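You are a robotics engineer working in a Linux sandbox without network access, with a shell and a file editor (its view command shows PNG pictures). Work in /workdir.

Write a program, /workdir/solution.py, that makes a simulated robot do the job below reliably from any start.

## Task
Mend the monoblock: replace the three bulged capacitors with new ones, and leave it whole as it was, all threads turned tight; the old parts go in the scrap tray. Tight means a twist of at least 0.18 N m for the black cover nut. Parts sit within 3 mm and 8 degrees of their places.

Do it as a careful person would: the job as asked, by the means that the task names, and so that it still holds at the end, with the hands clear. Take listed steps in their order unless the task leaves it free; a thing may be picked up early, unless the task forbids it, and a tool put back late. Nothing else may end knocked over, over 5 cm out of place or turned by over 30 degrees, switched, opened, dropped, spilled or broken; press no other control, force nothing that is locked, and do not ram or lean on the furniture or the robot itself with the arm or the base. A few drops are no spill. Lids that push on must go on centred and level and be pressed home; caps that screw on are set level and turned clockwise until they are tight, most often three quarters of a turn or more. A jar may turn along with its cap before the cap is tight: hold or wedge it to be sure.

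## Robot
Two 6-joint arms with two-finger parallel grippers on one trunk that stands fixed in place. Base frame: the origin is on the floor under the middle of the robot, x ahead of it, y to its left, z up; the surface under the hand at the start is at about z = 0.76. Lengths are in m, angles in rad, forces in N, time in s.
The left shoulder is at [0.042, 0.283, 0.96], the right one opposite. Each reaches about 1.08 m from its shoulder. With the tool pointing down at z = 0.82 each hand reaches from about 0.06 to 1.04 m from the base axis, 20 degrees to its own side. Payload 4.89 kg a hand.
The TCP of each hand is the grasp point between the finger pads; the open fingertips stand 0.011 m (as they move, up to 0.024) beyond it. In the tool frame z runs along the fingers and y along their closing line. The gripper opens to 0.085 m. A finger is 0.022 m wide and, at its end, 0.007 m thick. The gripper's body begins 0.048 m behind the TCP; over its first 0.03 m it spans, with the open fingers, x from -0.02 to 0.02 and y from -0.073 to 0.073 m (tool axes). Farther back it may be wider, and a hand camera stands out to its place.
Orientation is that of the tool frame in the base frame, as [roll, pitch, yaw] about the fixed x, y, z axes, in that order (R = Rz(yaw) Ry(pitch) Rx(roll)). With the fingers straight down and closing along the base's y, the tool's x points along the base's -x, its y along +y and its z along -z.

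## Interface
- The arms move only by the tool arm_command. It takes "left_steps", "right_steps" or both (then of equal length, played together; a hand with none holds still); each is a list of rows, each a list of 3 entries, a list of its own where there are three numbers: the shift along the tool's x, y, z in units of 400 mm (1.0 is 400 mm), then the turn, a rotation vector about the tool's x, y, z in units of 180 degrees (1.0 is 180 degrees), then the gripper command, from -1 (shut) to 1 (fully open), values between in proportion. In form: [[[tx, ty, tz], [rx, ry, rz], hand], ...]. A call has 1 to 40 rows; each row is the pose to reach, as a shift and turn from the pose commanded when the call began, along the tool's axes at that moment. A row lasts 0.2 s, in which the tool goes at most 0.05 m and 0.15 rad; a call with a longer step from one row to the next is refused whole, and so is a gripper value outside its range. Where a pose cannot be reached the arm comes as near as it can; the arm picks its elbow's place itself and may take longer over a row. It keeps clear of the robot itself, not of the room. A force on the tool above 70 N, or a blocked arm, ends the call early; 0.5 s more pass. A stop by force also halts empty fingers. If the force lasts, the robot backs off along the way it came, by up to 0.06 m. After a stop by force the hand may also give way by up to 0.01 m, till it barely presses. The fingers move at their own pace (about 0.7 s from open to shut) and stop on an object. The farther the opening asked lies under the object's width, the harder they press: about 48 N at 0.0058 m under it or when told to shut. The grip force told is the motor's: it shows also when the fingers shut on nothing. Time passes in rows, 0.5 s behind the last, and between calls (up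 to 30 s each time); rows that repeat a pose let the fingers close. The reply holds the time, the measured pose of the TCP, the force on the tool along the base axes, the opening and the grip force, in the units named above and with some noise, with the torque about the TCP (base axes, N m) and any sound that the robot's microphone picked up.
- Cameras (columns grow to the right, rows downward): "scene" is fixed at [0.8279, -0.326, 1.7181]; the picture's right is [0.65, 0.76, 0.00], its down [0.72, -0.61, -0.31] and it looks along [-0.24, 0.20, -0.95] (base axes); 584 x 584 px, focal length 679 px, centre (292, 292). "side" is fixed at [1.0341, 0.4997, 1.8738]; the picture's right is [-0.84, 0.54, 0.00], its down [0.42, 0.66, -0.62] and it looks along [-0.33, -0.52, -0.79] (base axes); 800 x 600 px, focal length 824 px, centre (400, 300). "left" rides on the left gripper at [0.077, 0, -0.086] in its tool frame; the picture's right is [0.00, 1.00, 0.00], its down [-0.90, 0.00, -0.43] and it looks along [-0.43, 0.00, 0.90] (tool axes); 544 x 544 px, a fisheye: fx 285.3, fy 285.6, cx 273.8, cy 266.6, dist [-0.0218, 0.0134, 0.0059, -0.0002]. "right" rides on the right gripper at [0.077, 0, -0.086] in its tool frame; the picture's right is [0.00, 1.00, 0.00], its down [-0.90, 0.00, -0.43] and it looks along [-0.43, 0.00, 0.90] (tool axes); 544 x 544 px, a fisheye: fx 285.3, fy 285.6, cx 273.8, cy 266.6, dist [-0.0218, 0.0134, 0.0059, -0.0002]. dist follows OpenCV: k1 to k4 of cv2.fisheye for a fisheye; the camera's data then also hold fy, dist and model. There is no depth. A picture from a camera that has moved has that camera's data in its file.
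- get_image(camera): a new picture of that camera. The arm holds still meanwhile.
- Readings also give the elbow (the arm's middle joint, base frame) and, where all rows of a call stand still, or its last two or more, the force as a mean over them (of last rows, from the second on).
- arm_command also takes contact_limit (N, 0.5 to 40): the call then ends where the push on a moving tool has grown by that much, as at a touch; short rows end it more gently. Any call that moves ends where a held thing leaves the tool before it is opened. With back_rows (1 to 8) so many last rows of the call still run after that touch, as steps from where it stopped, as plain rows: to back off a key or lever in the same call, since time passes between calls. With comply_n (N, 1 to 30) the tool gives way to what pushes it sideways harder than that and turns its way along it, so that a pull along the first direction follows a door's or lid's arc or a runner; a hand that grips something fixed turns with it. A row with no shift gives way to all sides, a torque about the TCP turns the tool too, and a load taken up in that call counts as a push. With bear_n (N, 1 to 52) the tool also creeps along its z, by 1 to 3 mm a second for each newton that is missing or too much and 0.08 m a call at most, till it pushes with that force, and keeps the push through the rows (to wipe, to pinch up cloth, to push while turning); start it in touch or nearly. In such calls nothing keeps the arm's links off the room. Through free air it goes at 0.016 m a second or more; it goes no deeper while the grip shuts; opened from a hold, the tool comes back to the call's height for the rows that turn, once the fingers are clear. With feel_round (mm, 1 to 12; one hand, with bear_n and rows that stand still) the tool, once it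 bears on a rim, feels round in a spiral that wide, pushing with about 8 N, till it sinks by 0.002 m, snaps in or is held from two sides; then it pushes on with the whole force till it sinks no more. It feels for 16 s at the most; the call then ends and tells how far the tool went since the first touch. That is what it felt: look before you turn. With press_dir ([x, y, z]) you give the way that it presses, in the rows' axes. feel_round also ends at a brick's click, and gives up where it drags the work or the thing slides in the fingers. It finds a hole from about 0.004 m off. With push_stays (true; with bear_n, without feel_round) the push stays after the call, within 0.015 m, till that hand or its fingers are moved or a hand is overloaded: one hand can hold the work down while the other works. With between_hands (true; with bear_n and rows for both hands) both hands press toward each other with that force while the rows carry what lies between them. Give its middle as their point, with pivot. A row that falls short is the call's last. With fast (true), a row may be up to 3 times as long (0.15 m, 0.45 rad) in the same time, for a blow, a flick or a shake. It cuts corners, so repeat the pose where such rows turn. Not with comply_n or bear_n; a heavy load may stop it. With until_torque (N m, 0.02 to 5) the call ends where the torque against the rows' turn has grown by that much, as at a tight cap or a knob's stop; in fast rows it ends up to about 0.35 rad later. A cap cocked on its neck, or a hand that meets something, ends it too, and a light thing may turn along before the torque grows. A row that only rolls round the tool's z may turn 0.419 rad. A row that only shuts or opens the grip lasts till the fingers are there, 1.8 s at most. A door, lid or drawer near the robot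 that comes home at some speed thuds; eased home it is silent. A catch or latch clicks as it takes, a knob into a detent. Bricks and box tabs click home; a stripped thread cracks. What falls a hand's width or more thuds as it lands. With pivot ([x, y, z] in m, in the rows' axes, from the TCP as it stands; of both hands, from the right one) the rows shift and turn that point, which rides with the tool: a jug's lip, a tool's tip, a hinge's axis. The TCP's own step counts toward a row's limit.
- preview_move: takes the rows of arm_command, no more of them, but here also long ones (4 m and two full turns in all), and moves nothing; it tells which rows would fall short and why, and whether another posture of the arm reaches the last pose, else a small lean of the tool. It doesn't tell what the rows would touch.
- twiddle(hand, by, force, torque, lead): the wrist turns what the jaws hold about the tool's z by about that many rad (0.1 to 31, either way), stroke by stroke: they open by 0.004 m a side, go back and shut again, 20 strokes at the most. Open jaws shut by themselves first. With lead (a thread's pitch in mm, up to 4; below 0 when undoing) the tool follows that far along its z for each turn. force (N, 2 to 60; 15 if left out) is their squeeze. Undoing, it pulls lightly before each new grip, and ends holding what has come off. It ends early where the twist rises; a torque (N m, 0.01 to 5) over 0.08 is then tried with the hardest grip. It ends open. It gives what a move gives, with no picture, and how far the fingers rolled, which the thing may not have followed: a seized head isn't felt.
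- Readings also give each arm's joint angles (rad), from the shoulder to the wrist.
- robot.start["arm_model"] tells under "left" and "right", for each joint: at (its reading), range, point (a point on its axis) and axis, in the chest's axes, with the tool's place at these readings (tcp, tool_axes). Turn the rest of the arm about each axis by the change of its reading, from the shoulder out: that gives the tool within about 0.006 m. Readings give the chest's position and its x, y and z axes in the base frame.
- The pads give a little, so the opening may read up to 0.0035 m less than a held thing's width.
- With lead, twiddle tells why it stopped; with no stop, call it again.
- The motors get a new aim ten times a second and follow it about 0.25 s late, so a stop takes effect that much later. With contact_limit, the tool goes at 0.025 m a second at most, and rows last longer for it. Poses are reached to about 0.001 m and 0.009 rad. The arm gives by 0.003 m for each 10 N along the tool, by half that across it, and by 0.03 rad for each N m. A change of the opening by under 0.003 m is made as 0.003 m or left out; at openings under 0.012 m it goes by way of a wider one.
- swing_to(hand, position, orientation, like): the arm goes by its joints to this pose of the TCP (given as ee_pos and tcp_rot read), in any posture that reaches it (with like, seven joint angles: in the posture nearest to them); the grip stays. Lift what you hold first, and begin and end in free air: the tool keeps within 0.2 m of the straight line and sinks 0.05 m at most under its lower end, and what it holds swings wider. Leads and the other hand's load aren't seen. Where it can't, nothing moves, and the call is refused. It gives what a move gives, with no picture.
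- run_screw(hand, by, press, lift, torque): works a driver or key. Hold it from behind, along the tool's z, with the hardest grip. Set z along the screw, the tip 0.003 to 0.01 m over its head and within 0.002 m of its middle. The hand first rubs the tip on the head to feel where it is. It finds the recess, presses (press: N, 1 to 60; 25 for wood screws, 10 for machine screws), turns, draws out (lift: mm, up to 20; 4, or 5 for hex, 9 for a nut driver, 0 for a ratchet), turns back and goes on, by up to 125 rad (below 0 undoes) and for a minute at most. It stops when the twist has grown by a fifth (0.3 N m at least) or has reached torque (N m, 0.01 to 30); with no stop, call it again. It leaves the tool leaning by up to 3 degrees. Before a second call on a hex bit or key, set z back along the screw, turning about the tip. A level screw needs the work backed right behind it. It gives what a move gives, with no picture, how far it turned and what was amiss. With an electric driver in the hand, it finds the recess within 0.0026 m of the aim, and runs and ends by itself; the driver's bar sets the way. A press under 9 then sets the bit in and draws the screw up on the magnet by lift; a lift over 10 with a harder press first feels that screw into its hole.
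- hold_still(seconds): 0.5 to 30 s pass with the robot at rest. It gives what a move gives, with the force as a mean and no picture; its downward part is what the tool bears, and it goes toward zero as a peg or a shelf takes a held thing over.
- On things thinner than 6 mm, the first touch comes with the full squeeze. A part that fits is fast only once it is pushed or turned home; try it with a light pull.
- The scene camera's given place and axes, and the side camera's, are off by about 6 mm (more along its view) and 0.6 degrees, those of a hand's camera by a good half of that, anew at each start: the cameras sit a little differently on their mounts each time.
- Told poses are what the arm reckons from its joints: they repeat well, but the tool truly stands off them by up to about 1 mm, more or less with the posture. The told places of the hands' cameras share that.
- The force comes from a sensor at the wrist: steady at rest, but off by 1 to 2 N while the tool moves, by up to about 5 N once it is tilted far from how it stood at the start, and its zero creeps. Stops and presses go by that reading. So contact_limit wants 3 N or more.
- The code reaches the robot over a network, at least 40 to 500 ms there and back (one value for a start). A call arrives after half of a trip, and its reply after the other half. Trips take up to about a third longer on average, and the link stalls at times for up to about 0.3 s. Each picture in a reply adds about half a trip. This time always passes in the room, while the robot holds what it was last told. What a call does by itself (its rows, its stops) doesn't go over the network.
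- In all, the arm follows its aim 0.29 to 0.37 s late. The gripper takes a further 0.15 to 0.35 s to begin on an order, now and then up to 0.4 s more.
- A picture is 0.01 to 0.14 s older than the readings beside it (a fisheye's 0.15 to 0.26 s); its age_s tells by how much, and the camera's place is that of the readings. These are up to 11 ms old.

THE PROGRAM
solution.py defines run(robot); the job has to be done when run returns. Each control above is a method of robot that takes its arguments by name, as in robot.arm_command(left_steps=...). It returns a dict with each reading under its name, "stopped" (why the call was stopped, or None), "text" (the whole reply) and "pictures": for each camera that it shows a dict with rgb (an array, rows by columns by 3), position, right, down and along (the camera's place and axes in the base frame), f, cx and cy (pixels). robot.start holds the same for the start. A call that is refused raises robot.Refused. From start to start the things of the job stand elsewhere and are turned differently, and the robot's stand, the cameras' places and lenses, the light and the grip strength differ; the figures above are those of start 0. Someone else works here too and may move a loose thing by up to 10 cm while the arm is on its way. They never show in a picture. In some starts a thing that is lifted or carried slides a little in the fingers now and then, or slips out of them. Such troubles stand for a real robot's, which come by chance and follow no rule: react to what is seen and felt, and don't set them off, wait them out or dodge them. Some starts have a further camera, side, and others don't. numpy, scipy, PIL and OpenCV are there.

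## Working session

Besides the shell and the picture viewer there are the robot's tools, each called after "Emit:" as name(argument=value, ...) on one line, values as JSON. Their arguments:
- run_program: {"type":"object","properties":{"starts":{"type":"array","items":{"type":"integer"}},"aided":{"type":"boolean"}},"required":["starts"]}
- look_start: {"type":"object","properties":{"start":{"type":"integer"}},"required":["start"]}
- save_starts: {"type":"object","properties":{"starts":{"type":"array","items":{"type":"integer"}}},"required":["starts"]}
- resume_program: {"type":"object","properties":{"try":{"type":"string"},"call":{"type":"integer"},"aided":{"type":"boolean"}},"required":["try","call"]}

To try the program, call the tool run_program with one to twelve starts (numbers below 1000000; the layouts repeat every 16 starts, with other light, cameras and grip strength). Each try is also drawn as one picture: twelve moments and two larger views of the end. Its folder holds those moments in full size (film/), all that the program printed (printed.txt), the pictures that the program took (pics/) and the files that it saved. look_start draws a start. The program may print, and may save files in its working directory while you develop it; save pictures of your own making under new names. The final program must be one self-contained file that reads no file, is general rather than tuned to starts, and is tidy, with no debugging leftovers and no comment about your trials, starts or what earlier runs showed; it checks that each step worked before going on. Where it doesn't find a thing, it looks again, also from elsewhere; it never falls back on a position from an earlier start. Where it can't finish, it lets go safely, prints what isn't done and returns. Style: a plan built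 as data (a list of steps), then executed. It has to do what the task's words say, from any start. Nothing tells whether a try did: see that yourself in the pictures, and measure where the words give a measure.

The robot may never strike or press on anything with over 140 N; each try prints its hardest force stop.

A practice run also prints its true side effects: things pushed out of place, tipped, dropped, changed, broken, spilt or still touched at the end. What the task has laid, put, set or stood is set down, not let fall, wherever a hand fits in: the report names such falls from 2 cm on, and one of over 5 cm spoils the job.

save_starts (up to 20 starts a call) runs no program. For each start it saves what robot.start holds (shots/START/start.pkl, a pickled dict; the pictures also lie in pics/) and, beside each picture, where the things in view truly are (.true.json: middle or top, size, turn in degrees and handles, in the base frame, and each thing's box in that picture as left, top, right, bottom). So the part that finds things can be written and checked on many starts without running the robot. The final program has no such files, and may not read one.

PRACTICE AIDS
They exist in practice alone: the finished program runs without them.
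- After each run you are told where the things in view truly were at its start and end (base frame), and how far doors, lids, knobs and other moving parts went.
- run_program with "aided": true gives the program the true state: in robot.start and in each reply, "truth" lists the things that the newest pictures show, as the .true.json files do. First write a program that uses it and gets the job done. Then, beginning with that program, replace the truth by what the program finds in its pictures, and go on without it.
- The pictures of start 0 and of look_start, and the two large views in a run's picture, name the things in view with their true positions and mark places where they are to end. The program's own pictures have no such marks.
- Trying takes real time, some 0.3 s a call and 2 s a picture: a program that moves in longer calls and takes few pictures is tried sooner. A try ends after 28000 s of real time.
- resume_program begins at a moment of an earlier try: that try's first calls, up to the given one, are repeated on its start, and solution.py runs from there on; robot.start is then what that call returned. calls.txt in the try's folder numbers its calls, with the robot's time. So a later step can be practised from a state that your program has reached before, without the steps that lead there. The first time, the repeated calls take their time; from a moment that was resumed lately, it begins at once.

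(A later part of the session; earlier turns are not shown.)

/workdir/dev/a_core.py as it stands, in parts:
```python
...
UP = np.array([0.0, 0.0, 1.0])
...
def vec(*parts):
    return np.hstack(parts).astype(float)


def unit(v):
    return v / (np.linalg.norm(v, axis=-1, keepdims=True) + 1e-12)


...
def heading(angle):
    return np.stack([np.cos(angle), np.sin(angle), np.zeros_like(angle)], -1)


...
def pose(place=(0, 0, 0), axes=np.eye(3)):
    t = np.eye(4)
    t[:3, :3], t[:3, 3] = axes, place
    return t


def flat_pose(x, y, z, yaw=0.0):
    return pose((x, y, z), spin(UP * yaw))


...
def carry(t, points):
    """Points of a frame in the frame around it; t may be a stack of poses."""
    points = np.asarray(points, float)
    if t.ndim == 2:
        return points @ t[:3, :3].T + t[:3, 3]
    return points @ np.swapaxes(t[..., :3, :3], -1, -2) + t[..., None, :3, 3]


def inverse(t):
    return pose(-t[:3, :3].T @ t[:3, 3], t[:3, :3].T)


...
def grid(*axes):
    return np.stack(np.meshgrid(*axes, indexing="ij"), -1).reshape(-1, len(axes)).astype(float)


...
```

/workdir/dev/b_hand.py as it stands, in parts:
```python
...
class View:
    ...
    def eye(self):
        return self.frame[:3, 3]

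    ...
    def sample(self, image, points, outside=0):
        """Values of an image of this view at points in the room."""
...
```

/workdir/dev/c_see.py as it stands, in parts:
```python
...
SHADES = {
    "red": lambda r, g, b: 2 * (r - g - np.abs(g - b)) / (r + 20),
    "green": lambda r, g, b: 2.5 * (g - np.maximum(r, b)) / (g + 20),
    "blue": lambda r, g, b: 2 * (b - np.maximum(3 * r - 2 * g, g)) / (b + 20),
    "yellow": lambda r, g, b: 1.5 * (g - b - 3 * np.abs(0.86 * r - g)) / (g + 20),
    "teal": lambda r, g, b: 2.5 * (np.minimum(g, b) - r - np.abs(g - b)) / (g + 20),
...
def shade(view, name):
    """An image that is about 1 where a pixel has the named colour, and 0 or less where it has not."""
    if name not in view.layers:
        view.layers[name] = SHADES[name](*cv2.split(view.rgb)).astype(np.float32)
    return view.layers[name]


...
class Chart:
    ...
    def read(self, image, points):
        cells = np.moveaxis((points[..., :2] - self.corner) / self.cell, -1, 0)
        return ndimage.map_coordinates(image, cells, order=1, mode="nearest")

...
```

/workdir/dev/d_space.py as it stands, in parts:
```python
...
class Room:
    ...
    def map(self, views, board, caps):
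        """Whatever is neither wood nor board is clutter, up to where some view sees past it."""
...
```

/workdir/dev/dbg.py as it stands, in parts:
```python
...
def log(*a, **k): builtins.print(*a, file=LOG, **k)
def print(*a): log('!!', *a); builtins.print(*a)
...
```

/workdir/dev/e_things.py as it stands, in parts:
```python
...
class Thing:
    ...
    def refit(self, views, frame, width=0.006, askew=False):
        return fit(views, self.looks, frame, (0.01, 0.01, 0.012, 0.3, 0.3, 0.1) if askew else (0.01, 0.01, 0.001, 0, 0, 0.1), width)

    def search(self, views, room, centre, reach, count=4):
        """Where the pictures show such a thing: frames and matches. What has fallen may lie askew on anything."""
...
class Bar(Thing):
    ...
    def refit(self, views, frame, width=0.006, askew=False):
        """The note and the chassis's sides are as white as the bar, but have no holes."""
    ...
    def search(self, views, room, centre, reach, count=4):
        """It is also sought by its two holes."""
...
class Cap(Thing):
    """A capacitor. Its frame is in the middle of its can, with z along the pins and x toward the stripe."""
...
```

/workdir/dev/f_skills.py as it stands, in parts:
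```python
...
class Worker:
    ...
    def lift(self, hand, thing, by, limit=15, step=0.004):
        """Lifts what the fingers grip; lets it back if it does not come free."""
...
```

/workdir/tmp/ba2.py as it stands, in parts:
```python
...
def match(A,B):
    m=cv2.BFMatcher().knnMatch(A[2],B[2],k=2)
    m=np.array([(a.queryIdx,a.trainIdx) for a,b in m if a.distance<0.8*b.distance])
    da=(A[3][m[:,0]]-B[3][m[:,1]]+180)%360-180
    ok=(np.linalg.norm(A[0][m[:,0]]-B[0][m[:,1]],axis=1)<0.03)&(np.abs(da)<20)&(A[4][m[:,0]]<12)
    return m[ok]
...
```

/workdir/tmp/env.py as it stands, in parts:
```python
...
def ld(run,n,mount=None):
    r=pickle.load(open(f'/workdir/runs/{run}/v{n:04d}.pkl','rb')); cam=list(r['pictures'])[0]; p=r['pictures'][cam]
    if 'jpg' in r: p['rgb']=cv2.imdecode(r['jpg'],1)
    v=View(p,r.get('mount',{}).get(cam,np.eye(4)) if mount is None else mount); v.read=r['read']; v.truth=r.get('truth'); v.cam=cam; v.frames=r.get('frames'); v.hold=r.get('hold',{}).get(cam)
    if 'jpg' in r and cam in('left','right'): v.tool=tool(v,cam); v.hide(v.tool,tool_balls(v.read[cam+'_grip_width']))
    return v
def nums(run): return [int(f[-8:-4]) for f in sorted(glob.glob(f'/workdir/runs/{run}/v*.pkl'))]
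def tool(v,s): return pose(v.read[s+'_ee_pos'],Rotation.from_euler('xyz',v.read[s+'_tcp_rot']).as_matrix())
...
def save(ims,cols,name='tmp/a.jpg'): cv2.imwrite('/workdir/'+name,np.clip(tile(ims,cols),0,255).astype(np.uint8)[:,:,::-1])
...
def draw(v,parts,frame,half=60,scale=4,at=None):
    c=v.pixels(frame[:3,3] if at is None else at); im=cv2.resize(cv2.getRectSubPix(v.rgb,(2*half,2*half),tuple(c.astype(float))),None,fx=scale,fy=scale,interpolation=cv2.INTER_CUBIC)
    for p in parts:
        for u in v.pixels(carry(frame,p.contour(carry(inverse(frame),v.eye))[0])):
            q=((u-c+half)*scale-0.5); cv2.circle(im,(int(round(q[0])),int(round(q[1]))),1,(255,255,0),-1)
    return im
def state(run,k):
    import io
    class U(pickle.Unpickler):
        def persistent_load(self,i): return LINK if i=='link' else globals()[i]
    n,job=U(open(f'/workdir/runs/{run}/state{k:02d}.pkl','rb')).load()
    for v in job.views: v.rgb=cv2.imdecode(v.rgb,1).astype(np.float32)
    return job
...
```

View /workdir/tmp/a.jpg

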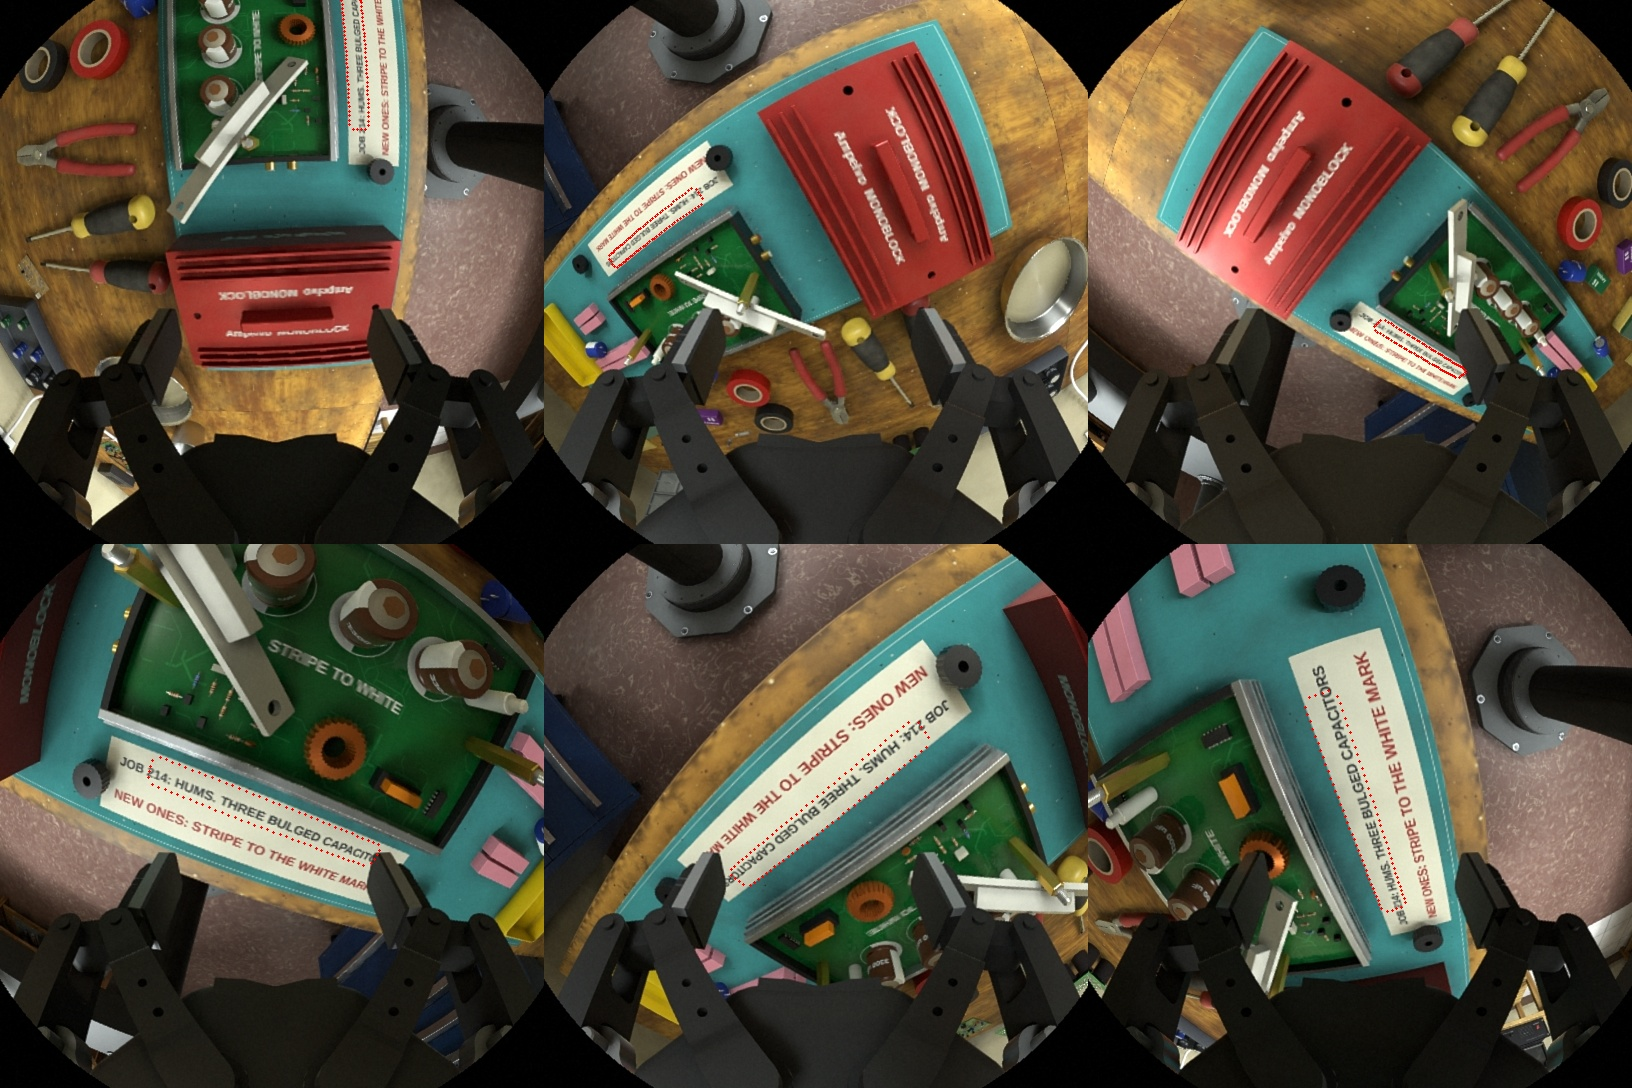

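```bash
cd /workdir && cat > tmp/slips.py <<'E'
import re,glob,sys
for run in sorted(sum([glob.glob('/workdir/runs/%s_start*'%r) for r in sys.argv[1:]],[])):
    L=open(run+'/log.txt').read().split('\n'); out=[]; lift=None
    for i,l in enumerate(L):
        m=re.match(r'\s+\[(\d+)\] ([\d.]+) [LR] n\d+ (\S+) (\S+) (\S+)',l)
        if m:
            cur=m
            if "'contact_limit': 15" in l or "'contact_limit': 40" in l: lift=m
        if 'slipped out' in l and 'DROPPED' not in L[i-1]:
            out.append('%s@%s dt%.1f d%.3f z%s'%(l.split(': the ')[1].replace(' slipped out of the fingers',''),cur.group(1),float(cur.group(2))-float(lift.group(2)),((float(cur.group(3))-float(lift.group(3)))**2+(float(cur.group(4))-float(lift.group(4)))**2)**.5,cur.group(5)))
    print(run[14:],out)
E
python3 tmp/slips.py 017 018 019 020 021
```

```text
017_start0 []
017_start11 []
017_start3 []
017_start9 ['cover nut@170 dt3.8 d0.032 z0.9038']
018_start0 []
019_start0 []
019_start1 []
019_start11 []
019_start13 []
019_start2 []
019_start5 []
019_start6 []
019_start8 []
020_start0 []
020_start10 ['cover@621 dt0.0 d0.000 z0.8715']
020_start11 []
020_start12 []
020_start14 []
020_start15 []
020_start2 []
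020_start3 []
020_start4 []
020_start7 ['cover@169 dt0.0 d0.000 z0.9065']
020_start9 ['cover nut@659 dt2.7 d0.023 z0.8930']
021_start0 []
021_start17 ['new capacitor@485 dt2.4 d0.128 z0.9070']
021_start18 ['cover nut@160 dt1.4 d0.000 z0.8987', 'new capacitor@491 dt5.3 d0.119 z0.8394', 'new capacitor@582 dt2.4 d0.069 z0.9069']
021_start19 []
021_start20 []
021_start21 []
021_start22 []
021_start24 []
021_start25 ['cover nut@147 dt0.0 d0.000 z0.8953']
021_start27 []
021_start28 []
021_start7 ['new capacitor@723 dt0.0 d0.000 z0.8171']
```

```bash
cd /workdir && cat > tmp/t.py <<'E'
exec(open('/workdir/tmp/env.py').read())
ims=[]
for run,P,a in (('021_start24',(0.983,-0.176,0.772),290),('021_start27',(0.879,-0.275,0.784),0)):
    d=int([l for l in open(f'runs/{run}/log.txt').read().split('DROPPED')[-1].split('\n') if l.startswith('   [')][0].split(']')[0][4:])
    ns=[n for n in nums(run) if n>d][:15]; print(run,ns)
    for n in ns[-12:] if a else ns[:12]:
        v=ld(run,n); ims.append(draw(v,[],pose(P),half=32,scale=4))
save(ims,6)
E
python3 tmp/t.py
```

```text
021_start24 [289, 291, 293, 295, 297, 299, 301, 303, 305, 307, 309, 311, 313, 315, 317]
021_start27 [91, 93, 95, 97, 99, 101, 103, 105, 107, 109, 111, 113, 115, 117, 119]
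```

View /workdir/tmp/a.jpg

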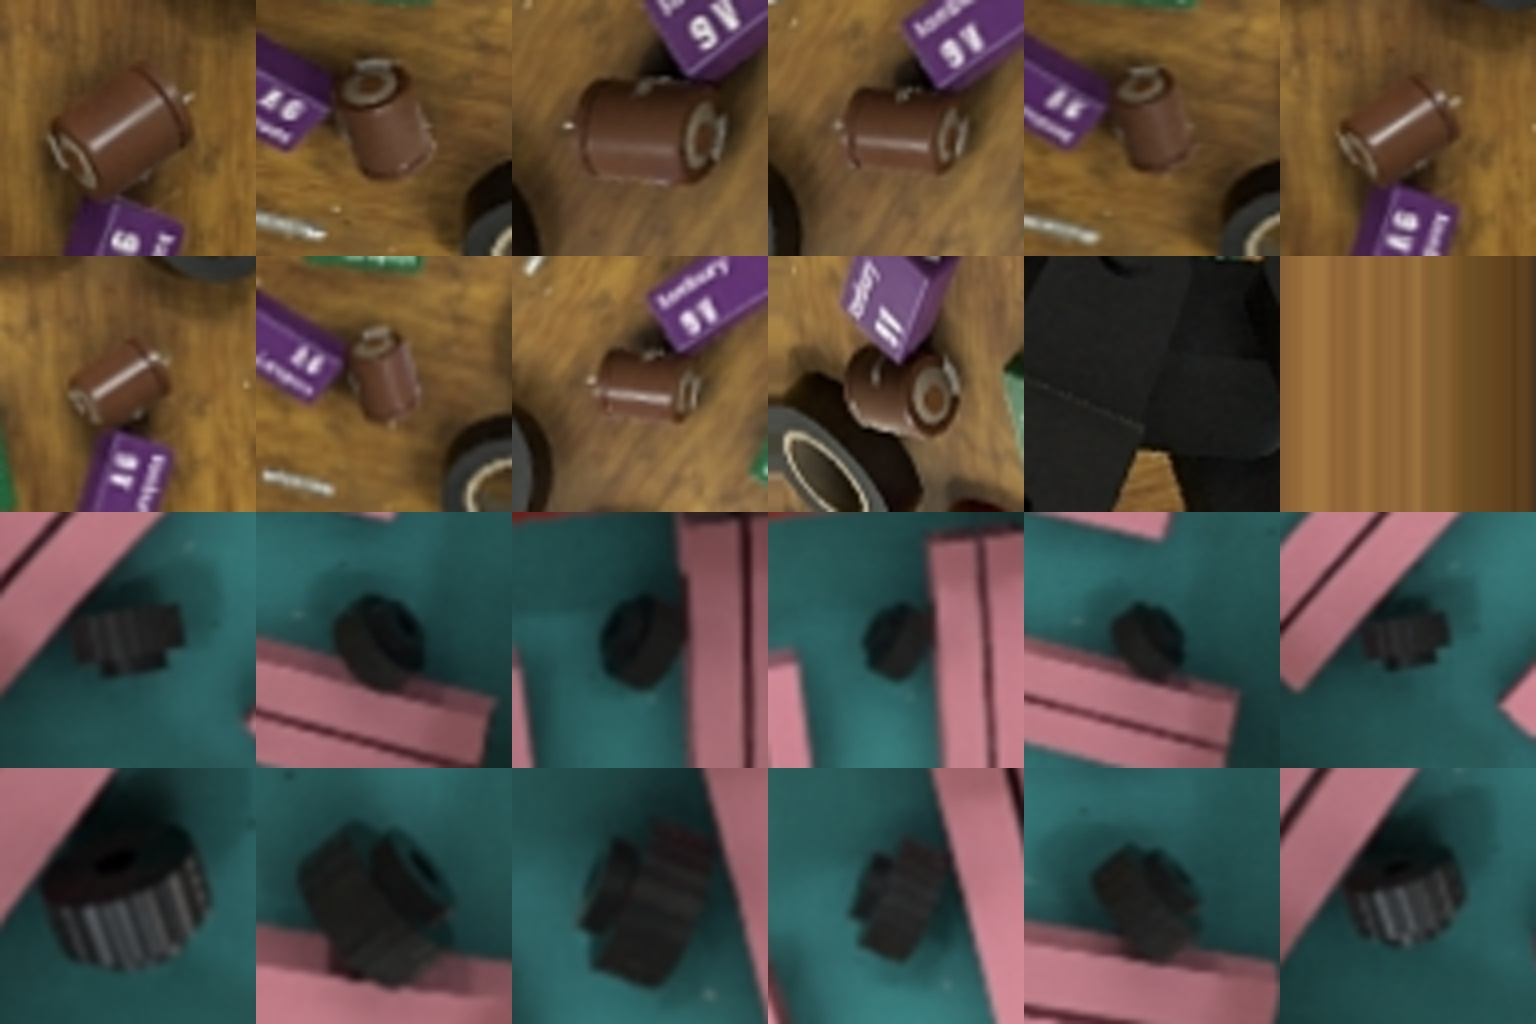

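```bash
cd /workdir && cat > tmp/t.py <<'E'
exec(open('/workdir/tmp/env.py').read())
run='021_start24'; P=vec(0.983,-0.176,0.772)
job=state(run,7); room=job.room
print([(n,ld(run,n).eye.round(3)) for n in (289,295,301,307,313)])
cap=Cap('brown')
for ns in ((283,285,287),(289,291,293),(295,297,299),(301,303,305),(307,309,311)):
    ns=[n for n in ns if n in nums(run)]
    vs=[ld(run,n) for n in ns]
    if vs: print(ns,[(f[:3,3].round(3),round(m,2)) for f,m in cap.search(vs,room,P,0.13,4)])
ims=[]
for n in (295,297,299,301):
    v=ld(run,n); ims.append(draw(v,[],pose(P),half=48,scale=4)); 
    s=shade(v,'brown'); v.rgb=np.dstack([np.clip(s*255,0,255),np.clip(s*255,0,255),np.clip(-s*255,0,255)]).astype(np.float32); ims.append(draw(v,[],pose(P),half=48,scale=4))
save(ims,4)
E
python3 tmp/t.py
```

```text
[(289, array([ 0.808, -0.461,  0.955])), (295, array([ 0.824, -0.119,  1.026])), (301, array([ 0.861, -0.257,  1.097])), (307, array([ 0.824, -0.12 ,  1.167])), (313, array([ 0.806, -0.461,  0.955]))]
[289, 291, 293] []
[295, 297, 299] [(array([ 0.983, -0.173,  0.766]), 0.39), (array([ 0.888, -0.198,  0.783]), 0.28), (array([ 0.904, -0.074,  0.788]), 0.24), (array([ 1.051, -0.064,  0.793]), 0.24), (array([ 1.07 , -0.056,  0.782]), 0.23), (array([ 1.091, -0.079,  0.783]), 0.21)]
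[301, 303, 305] [(array([ 0.983, -0.178,  0.772]), 0.39), (array([ 0.887, -0.201,  0.783]), 0.34), (array([ 1.105, -0.269,  0.8  ]), 0.26), (array([ 1.055, -0.057,  0.796]), 0.21), (array([ 1.116, -0.073,  0.8  ]), 0.21), (array([ 1.094, -0.079,  0.78 ]), 0.19), (array([ 0.911, -0.125,  0.772]), 0.18)]
[307, 309, 311] [(array([ 0.975, -0.18 ,  0.784]), 0.47), (array([ 0.989, -0.074,  0.776]), 0.39), (array([ 0.889, -0.202,  0.778]), 0.38), (array([ 1.115, -0.267,  0.799]), 0.3), (array([ 1.115, -0.075,  0.796]), 0.16), (array([ 1.113, -0.041,  0.78 ]), 0.11)]
```

View /workdir/tmp/a.jpg

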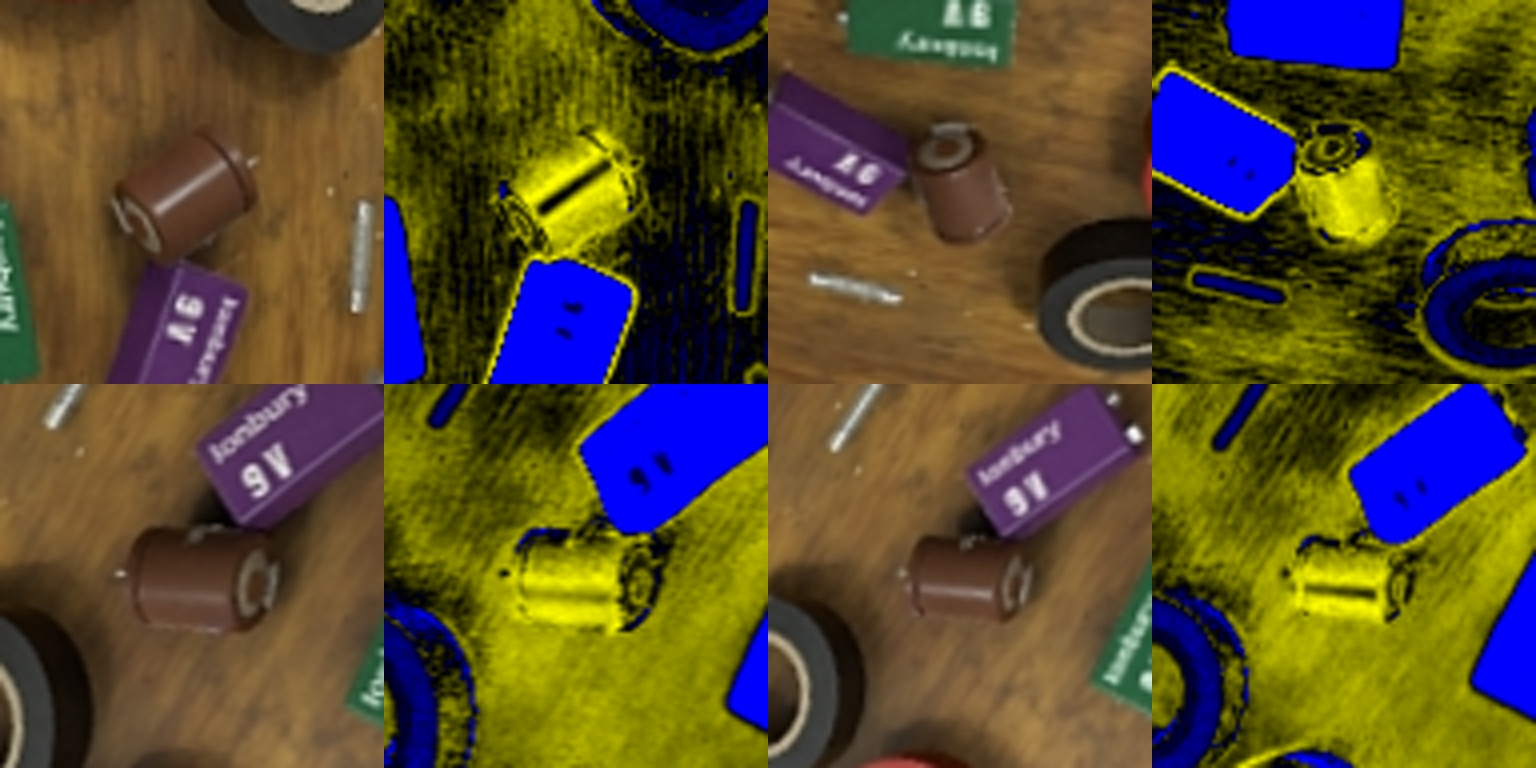

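```bash
cd /workdir && cat > tmp/t.py <<'E'
exec(open('/workdir/tmp/env.py').read())
out={}
for run in sorted(glob.glob('runs/02[01]_start*')):
    run=run[5:]
    if not os.path.exists(f'runs/{run}/state09.pkl') and run!='021_start24': continue
    txt=open(f'runs/{run}/log.txt').read()
    import re
    a=int(re.search(r'step 6 .* call (\d+)',txt).group(1)); m=re.search(r'step 9 .* call (\d+)',txt); b=int(m.group(1)) if m else a+100
    C=[];W=[]
    for n in [n for n in nums(run) if a<n<b][::2]:
        v=ld(run,n)
        for t in v.truth:
            if 'bulged' in t['name'] and 'centre' in t:
                P=np.array(t['centre'])+grid(*[(-0.005,0,0.005)]*3)
                c=v.sample(v.rgb,P)[v.sample(v.usable,P)>0]; C+=list(c)
        s=(shade(v,'wood')>0.1)&(v.usable>0); W+=list(v.rgb[s][::200])
    C=np.array(C);W=np.array(W); C=C[(SHADES['brown'](*C.T)>0.5)]
    h=lambda X:(X[:,1]-X[:,2])/(X[:,0]-X[:,2]+1e-6)
    print(run,np.median(C,0),np.percentile(h(C),(5,50,90)).round(2),np.percentile(h(W),(2,10,50)).round(2))
E
python3 tmp/t.py
```

```text
020_start0 [78.9409 49.3081 32.0176] [0.33 0.37 0.44] [0.22 0.47 0.55]
020_start10 [71.1533 47.2783 32.2573] [0.33 0.39 0.45] [0.27 0.51 0.59]
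020_start11 [78.1562 51.9961 35.375 ] [0.31 0.37 0.45] [0.26 0.47 0.56]
020_start12 [95.2729 62.3125 40.9102] [0.35 0.38 0.44] [0.28 0.5  0.58]
020_start14 [78.4961 51.874  36.0293] [0.31 0.37 0.45] [0.3  0.51 0.58]
020_start15 [83.6895 54.0918 39.0029] [0.26 0.34 0.42] [0.25 0.47 0.55]
020_start2 [75.2676 51.9688 39.127 ] [0.28 0.36 0.43] [0.24 0.43 0.55]
020_start3 [79.1914 53.4023 37.084 ] [0.31 0.39 0.46] [0.37 0.53 0.6 ]
020_start4 [93.7715 61.3589 42.6211] [0.29 0.35 0.42] [0.25 0.29 0.52]
020_start7 [95.4902 58.8848 39.9062] [0.27 0.34 0.42] [0.18 0.25 0.52]
020_start9 [95.0703 64.1875 44.543 ] [0.33 0.39 0.47] [0.32 0.42 0.58]
021_start0 [80.8433 51.3379 34.124 ] [0.33 0.36 0.43] [0.21 0.46 0.55]
021_start17 [88.1523 59.     43.6699] [0.27 0.35 0.43] [0.3  0.5  0.58]
021_start18 [90.2148 58.9785 41.7861] [0.26 0.35 0.43] [0.21 0.43 0.55]
021_start19 [94.4141 62.2422 46.4199] [0.23 0.33 0.43] [0.29 0.47 0.55]
021_start20 [93.041  62.6445 44.2051] [0.33 0.37 0.47] [0.26 0.47 0.57]
021_start22 [78.834  51.9541 34.189 ] [0.36 0.4  0.45] [0.34 0.52 0.59]
021_start24 [85.0649 56.4463 38.4629] [0.33 0.38 0.46] [0.26 0.5  0.57]
021_start28 [86.5    56.9766 38.3115] [0.33 0.39 0.48] [0.29 0.39 0.56]
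021_start7 [91.3369 56.2188 37.8379] [0.28 0.34 0.44] [0.18 0.24 0.52]
```

```bash
cd /workdir && cat > tmp/t.py <<'E'
exec(open('/workdir/tmp/env.py').read())
import re
old=SHADES['brown']
new=lambda r,g,b: 5*np.min([0.9*r-g,2*(g-b),1.5*g-0.66*r,1.4*r-2.5*g+1.1*b],axis=0)/(r+20)
for s in (0,18,19,22,24,28):
    run=f'021_start{s}'; txt=open(f'runs/{run}/log.txt').read()
    d=int(re.search(r'\[(\d+)\]',txt.split('DROPPED bulged')[1]).group(1))
    room=state(run,6).room
    ns=[n for n in nums(run) if n>d]
    for k in ((3,6) if s!=24 else (3,6,9,12)):
        vs=[ld(run,n) for n in ns[k:k+3]]
        T=[np.array(t['centre']) for t in vs[1].truth if 'bulged' in t['name'] and 'centre' in t]
        c=vs[1].tool[:3,3]
        for name,f in (('old',old),('new',new)):
            SHADES['brown']=f
            for v in vs: v.layers={}
            r=Cap('brown').search(vs,room,c,0.2,4)
            print(s,ns[k],name,[('%.2f'%m,'%.0f'%(1000*min([np.linalg.norm(F[:3,3]-t) for t in T]+[1]))) for F,m in r][:5])
E
python3 tmp/t.py
```

```text
0 288 old [('0.51', '6'), ('0.33', '183'), ('0.33', '183'), ('0.32', '98'), ('0.29', '75')]
0 288 new [('0.55', '4'), ('0.54', '14'), ('0.34', '69'), ('0.30', '183'), ('0.15', '104')]
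0 294 old [('0.46', '192'), ('0.29', '138')]
0 294 new [('0.63', '3'), ('0.49', '4'), ('0.15', '181')]
18 354 old [('0.39', '239'), ('0.37', '134'), ('0.35', '234'), ('0.31', '212'), ('0.31', '259')]
18 354 new [('0.55', '68'), ('0.50', '3'), ('0.40', '153'), ('0.35', '237'), ('0.33', '235')]
18 360 old [('0.46', '135'), ('0.35', '234'), ('0.33', '188'), ('0.26', '251'), ('0.24', '199')]
18 360 new [('0.57', '68'), ('0.50', '4'), ('0.46', '152'), ('0.35', '169'), ('0.33', '109')]
19 340 old [('0.50', '260'), ('0.28', '163'), ('0.25', '224'), ('0.21', '235')]
19 340 new [('0.53', '3'), ('0.48', '89'), ('0.42', '274'), ('0.41', '253'), ('0.28', '158')]
19 346 old [('0.49', '269'), ('0.38', '235'), ('0.34', '193'), ('0.32', '157'), ('0.21', '213')]
19 346 new [('0.36', '8'), ('0.33', '87'), ('0.29', '157'), ('0.26', '158'), ('0.26', '168')]
22 300 old [('0.52', '2'), ('0.35', '131'), ('0.35', '277'), ('0.26', '247'), ('0.25', '107')]
22 300 new [('0.53', '69'), ('0.48', '2'), ('0.44', '249'), ('0.25', '304')]
22 306 old [('0.26', '191'), ('0.25', '115')]
22 306 new [('0.56', '229'), ('0.40', '70'), ('0.35', '2')]
24 295 old [('0.37', '2'), ('0.35', '131'), ('0.35', '178'), ('0.31', '99'), ('0.29', '37')]
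24 295 new [('0.67', '3'), ('0.34', '11'), ('0.27', '69'), ('0.24', '229'), ('0.19', '96')]
24 301 old [('0.39', '5'), ('0.37', '100'), ('0.34', '176'), ('0.30', '162'), ('0.23', '189')]
24 301 new [('0.67', '4'), ('0.46', '72'), ('0.31', '208'), ('0.31', '176'), ('0.30', '129')]
24 307 old [('0.45', '15'), ('0.39', '102'), ('0.37', '98'), ('0.36', '167'), ('0.35', '171')]
24 307 new [('0.66', '3'), ('0.52', '72'), ('0.33', '97'), ('0.32', '129'), ('0.28', '174')]
24 313 old [('0.28', '93'), ('0.23', '5')]
24 313 new [('0.44', '2'), ('0.25', '153')]
28 270 old [('0.63', '4'), ('0.39', '83'), ('0.32', '108'), ('0.28', '179'), ('0.08', '259')]
28 270 new [('0.65', '2'), ('0.42', '60'), ('0.27', '173'), ('0.22', '75'), ('0.18', '327')]
28 276 old [('0.54', '3'), ('0.49', '145')]
28 276 new [('0.54', '3'), ('0.15', '164'), ('0.14', '70')]
```

```bash
cd /workdir && sed -i 's/^new=.*/new=lambda r,g,b: 5*np.min([0.9*r-g,2*(g-b),1.5*g-0.66*r,1.4*r-2.5*g+1.1*b,1.4*b-0.63*g],axis=0)\/(r+20)/; s/for name,f in ((.old.,old),(.new.,new))/for name,f in (("new",new),)/' tmp/t.py && sed -i "s/print(s,ns\[k\],name,.*/print(s,ns[k],name,[('%.2f'%m,'%.0f'%(1000*min([np.linalg.norm(F[:3,3]-t) for t in T]+[1])),F[:3,3].round(2).tolist()) for F,m in r][:3])/" tmp/t.py && python3 tmp/t.py; for s in 0 18 19 22 28; do grep -A400 'DROPPED bulged' runs/021_start$s/log.txt | grep -v '^   \[' | grep -E 'locate|contents|==|!!' | head -6 | cut -c1-120; done
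```

```text
0 288 new [('0.54', '4', [0.71, -0.2, 0.78]), ('0.45', '13', [0.77, -0.37, 0.78]), ('0.34', '99', [0.85, -0.02, 0.79])]
0 294 new [('0.49', '4', [0.71, -0.2, 0.78])]
18 354 new [('0.49', '3', [0.88, -0.01, 0.81]), ('0.38', '137', [0.99, 0.06, 0.77]), ('0.36', '237', [1.06, 0.14, 0.79])]
18 360 new [('0.50', '4', [0.88, -0.01, 0.81]), ('0.46', '139', [0.99, 0.06, 0.77]), ('0.40', '155', [0.98, 0.1, 0.78])]
19 340 new [('0.53', '3', [0.83, -0.05, 0.81]), ('0.43', '274', [1.02, 0.15, 0.78]), ('0.41', '253', [1.0, 0.13, 0.8])]
19 346 new [('0.50', '269', [1.01, 0.15, 0.79]), ('0.35', '8', [0.84, -0.05, 0.8]), ('0.35', '220', [0.64, 0.05, 0.78])]
22 300 new [('0.48', '2', [0.78, -0.01, 0.81]), ('0.33', '251', [0.93, 0.19, 0.77]), ('0.26', '201', [0.57, -0.1, 0.79])]
22 306 new [('0.56', '229', [0.57, 0.08, 0.78]), ('0.43', '200', [0.57, 0.01, 0.79]), ('0.33', '2', [0.78, -0.01, 0.81])]
24 295 new [('0.49', '4', [0.98, -0.18, 0.77]), ('0.36', '199', [0.61, -0.26, 0.77]), ('0.32', '69', [0.75, -0.07, 0.82])]
24 301 new [('0.53', '4', [0.98, -0.18, 0.77]), ('0.32', '208', [0.61, -0.16, 0.79]), ('0.31', '176', [0.61, -0.29, 0.77])]
24 307 new [('0.53', '2', [0.98, -0.18, 0.77]), ('0.34', '97', [0.91, -0.11, 0.77]), ('0.29', '123', [0.61, -0.37, 0.79])]
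24 313 new [('0.35', '2', [0.73, -0.42, 0.79]), ('0.25', '153', [0.57, -0.39, 0.79])]
28 270 new [('0.63', '2', [0.85, -0.13, 0.78]), ('0.31', '287', [0.6, -0.27, 0.77]), ('0.18', '323', [0.55, -0.25, 0.79])]
28 276 new [('0.54', '3', [0.85, -0.13, 0.78]), ('0.20', '141', [0.93, 0.05, 0.78]), ('0.13', '74', [0.9, -0.08, 0.77])]
!! DROPPED bulged capacitor <0.7102 -0.2314 0.9029 y30.3 z[-0.01 -0.02 -1.  ]>
!! pull a bulged capacitor and scrap it: the bulged capacitor slipped out of the fingers
   locate right scrap tray<0.7229 -0.3422 0.7720 y-0.0 z[ 0. -0.  1.]> ->  
   contents -> arr195 
   locate right bulged capacitor<0.7139 -0.1996 0.7853 y-80.9 z[-0.2   0.98 -0.02]> ->  
   locate right scrap tray<0.7228 -0.3422 0.7722 y-0.1 z[ 0. -0.  1.]> ->  
!! DROPPED bulged capacitor <0.8595 -0.0109 0.8909 y90.2 z[-0.  0. -1.]>
!! pull a bulged capacitor and scrap it: the bulged capacitor slipped out of the fingers
   locate right scrap tray<0.8251 -0.3264 0.7722 y-20.0 z[-0. -0.  1.]> ->  
   contents -> arr220 
   locate right bulged capacitor<0.8833 -0.0134 0.8102 y0.6 z[ 0.96 -0.05  0.26]> ->  
   locate right scrap tray<0.8253 -0.3263 0.7722 y-20.0 z[-0. -0.  1.]> ->  
!! DROPPED bulged capacitor <0.8104 -0.0517 0.8900 y90.0 z[-0. -0. -1.]>
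!! pull a bulged capacitor and scrap it: the bulged capacitor slipped out of the fingers
   locate right scrap tray<0.7728 -0.3420 0.7719 y0.0 z[-0.  0.  1.]> ->  
   contents -> arr428 
   locate right bulged capacitor<0.8341 -0.0526 0.8110 y-1.0 z[ 0.95 -0.01  0.32]> ->  
   locate right scrap tray<0.7729 -0.3419 0.7718 y0.1 z[-0.  0.  1.]> ->  
!! DROPPED bulged capacitor <0.7604 -0.0098 0.8780 y89.8 z[-0. -0. -1.]>
!! pull a bulged capacitor and scrap it: the bulged capacitor slipped out of the fingers
   locate right scrap tray<0.7458 -0.3414 0.7720 y25.6 z[ 0. -0.  1.]> ->  
   contents -> arr205 
   locate right bulged capacitor<0.7841 -0.0103 0.8113 y0.6 z[ 0.93 -0.01  0.36]> ->  
   locate right scrap tray<0.7460 -0.3411 0.7718 y25.6 z[ 0. -0.  1.]> ->  
!! DROPPED bulged capacitor <0.7545 -0.2171 0.9007 y30.3 z[-0.01 -0.02 -1.  ]>
!! pull a bulged capacitor and scrap it: the bulged capacitor slipped out of the fingers
   locate right scrap tray<0.7732 -0.3420 0.7715 y0.0 z[ 0. -0.  1.]> ->  
   contents -> arr3 
   locate right bulged capacitor<0.8459 -0.1259 0.7835 y-122.5 z[ 0.96  0.26 -0.02]> ->  
   locate right scrap tray<0.7733 -0.3420 0.7714 y0.0 z[ 0. -0.  1.]> ->  
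```

```bash
cd /workdir && cat > tmp/t.py <<'E'
exec(open('/workdir/tmp/env.py').read())
import re
SHADES['brown']=lambda r,g,b: 5*np.min([0.9*r-g,2*(g-b),1.5*g-0.66*r,1.4*r-2.5*g+1.1*b,1.4*b-0.63*g],axis=0)/(r+20)
def fill(views,F,col):
    side=np.vstack([heading(np.arange(24)*np.pi/12)*0.0125+UP*z for z in (-0.011,-0.005,0,0.005,0.011)])
    vals=[]
    for v in views:
        eye=carry(inverse(F),v.eye); P=carry(F,side[(unit(eye-side)*side*[1,1,0]).sum(1)>0.3*0.0125])
        if len(P): vals+=list(v.sample(shade(v,col),P)[v.sample(v.usable,P)>0])
    return np.mean(np.array(vals)>0.45) if vals else 0
for s in (0,18,19,22,24,28):
    run=f'021_start{s}'; txt=open(f'runs/{run}/log.txt').read()
    d=int(re.search(r'\[(\d+)\]',txt.split('DROPPED bulged')[1]).group(1))
    room=state(run,6).room
    ns=[n for n in nums(run) if n>d]
    for k in ((3,6) if s!=24 else (3,6,9,12)):
        vs=[ld(run,n) for n in ns[k:k+3]]
        T=[np.array(t['centre']) for t in vs[1].truth if 'bulged' in t['name'] and 'centre' in t]
        c=vs[1].tool[:3,3]
        r=Cap('brown').search(vs,room,c,0.2,4)
        print(s,ns[k],[('%.2f'%m,'f%.2f'%fill(vs,F,'brown'),'%.0f'%(1000*min([np.linalg.norm(F[:3,3]-t) for t in T]+[1]))) for F,m in r][:5])
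E
python3 tmp/t.py
```

```text
0 288 [('0.54', 'f0.45', '4'), ('0.45', 'f0.15', '13'), ('0.34', 'f0.22', '99'), ('0.18', 'f0.58', '197'), ('0.16', 'f0.60', '222')]
0 294 [('0.49', 'f0.40', '4')]
18 354 [('0.49', 'f0.52', '3'), ('0.38', 'f0.36', '137'), ('0.36', 'f0.18', '237'), ('0.34', 'f0.19', '156'), ('0.33', 'f0.41', '236')]
18 360 [('0.50', 'f0.52', '4'), ('0.46', 'f0.40', '139'), ('0.40', 'f0.24', '155'), ('0.38', 'f0.33', '182'), ('0.28', 'f0.35', '243')]
19 340 [('0.53', 'f0.59', '3'), ('0.43', 'f0.19', '274'), ('0.41', 'f0.17', '253'), ('0.38', 'f0.26', '184'), ('0.36', 'f0.02', '87')]
19 346 [('0.50', 'f0.31', '269'), ('0.35', 'f0.51', '8'), ('0.35', 'f0.01', '220'), ('0.29', 'f0.00', '88'), ('0.22', 'f0.16', '173')]
22 300 [('0.48', 'f0.50', '2'), ('0.33', 'f0.00', '251'), ('0.26', 'f0.03', '201'), ('0.25', 'f0.11', '304')]
22 306 [('0.56', 'f0.13', '229'), ('0.43', 'f0.15', '200'), ('0.33', 'f0.51', '2')]
24 295 [('0.49', 'f0.77', '4'), ('0.36', 'f0.48', '199'), ('0.32', 'f0.16', '69'), ('0.24', 'f0.22', '229'), ('0.19', 'f0.24', '96')]
24 301 [('0.53', 'f0.79', '4'), ('0.32', 'f0.24', '208'), ('0.31', 'f0.36', '176'), ('0.30', 'f0.34', '196'), ('0.25', 'f0.30', '100')]
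24 307 [('0.53', 'f0.71', '2'), ('0.34', 'f0.36', '97'), ('0.29', 'f0.33', '123'), ('0.28', 'f0.38', '174'), ('0.23', 'f0.15', '197')]
24 313 [('0.35', 'f0.44', '2'), ('0.25', 'f0.52', '153')]
28 270 [('0.63', 'f0.62', '2'), ('0.31', 'f0.79', '287'), ('0.18', 'f0.62', '323'), ('0.16', 'f0.53', '260')]
28 276 [('0.54', 'f0.66', '3'), ('0.20', 'f0.14', '141'), ('0.13', 'f0.16', '74')]
```

```bash
cd /workdir && cat > tmp/t.py <<'E'
exec(open('/workdir/tmp/env.py').read())
import re
def plain(views,F):
    out=[]
    for v in views:
        P=carry(F,np.vstack([grid(np.linspace(-0.0065,0.0065,6),s*np.linspace(0.043,0.062,12),[0.005]) for s in (1,-1)]))
        ok=v.sample(v.usable,P)>0; w=v.sample(shade(v,'white'),P).reshape(2,-1); ok=ok.reshape(2,-1)
        out.append([round(float(np.std(w[k])/np.mean(w[k])),2) if ok[k].all() else None for k in (0,1)])
    return out
for run in sorted(glob.glob('runs/021_start*')):
    run=run[5:]; L=open(f'runs/{run}/log.txt').read().split('\n')
    for i,l in enumerate(L):
        if 'locate' in l and 'hold-down bar<' in l:
            ns=[int(x.split(']')[0][4:]) for x in L[i-6:i] if 'pic' in x][-3:]
            x,y,z,yaw=map(float,re.search(r'<(\S+) (\S+) (\S+) y(\S+)',l).groups())
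            vs=[ld(run,n) for n in ns]; F=flat_pose(x,y,z,np.radians(yaw)); b=Bar(); 
            print(run,ns[0],'%.2f'%b.refit(vs,F)[1],plain(vs,F))
E
python3 tmp/t.py
```

```text
021_start0 633 0.62 [[None, 0.06], [0.01, 0.05], [None, 0.17]]
021_start17 867 0.67 [[0.01, 0.06], [0.01, None], [0.02, 0.03]]
021_start18 266 0.81 [[0.01, 0.01], [0.01, 0.03], [0.01, 0.01]]
021_start18 834 0.74 [[0.01, 0.02], [0.01, 0.03], [0.15, 0.01]]
021_start18 847 0.70 [[0.02, 0.02], [0.14, 0.02], [0.08, 0.03]]
021_start19 641 0.63 [[None, 0.06], [0.0, 0.09], [None, 0.16]]
021_start20 812 0.72 [[None, 0.01], [0.0, 0.01], [0.0, 0.08]]
021_start22 661 0.70 [[0.02, 0.03], [0.05, 0.01], [0.02, 0.01]]
021_start25 250 0.26 [[0.2, 0.22], [0.24, 0.22], [0.19, 0.27]]
021_start28 222 0.77 [[0.01, 0.03], [0.0, 0.02], [0.03, 0.04]]
021_start7 222 0.59 [[0.02, 0.04], [0.05, 0.1], [0.06, 0.08]]
021_start7 801 0.60 [[0.01, 0.1], [0.02, 0.08], [0.01, 0.1]]
```

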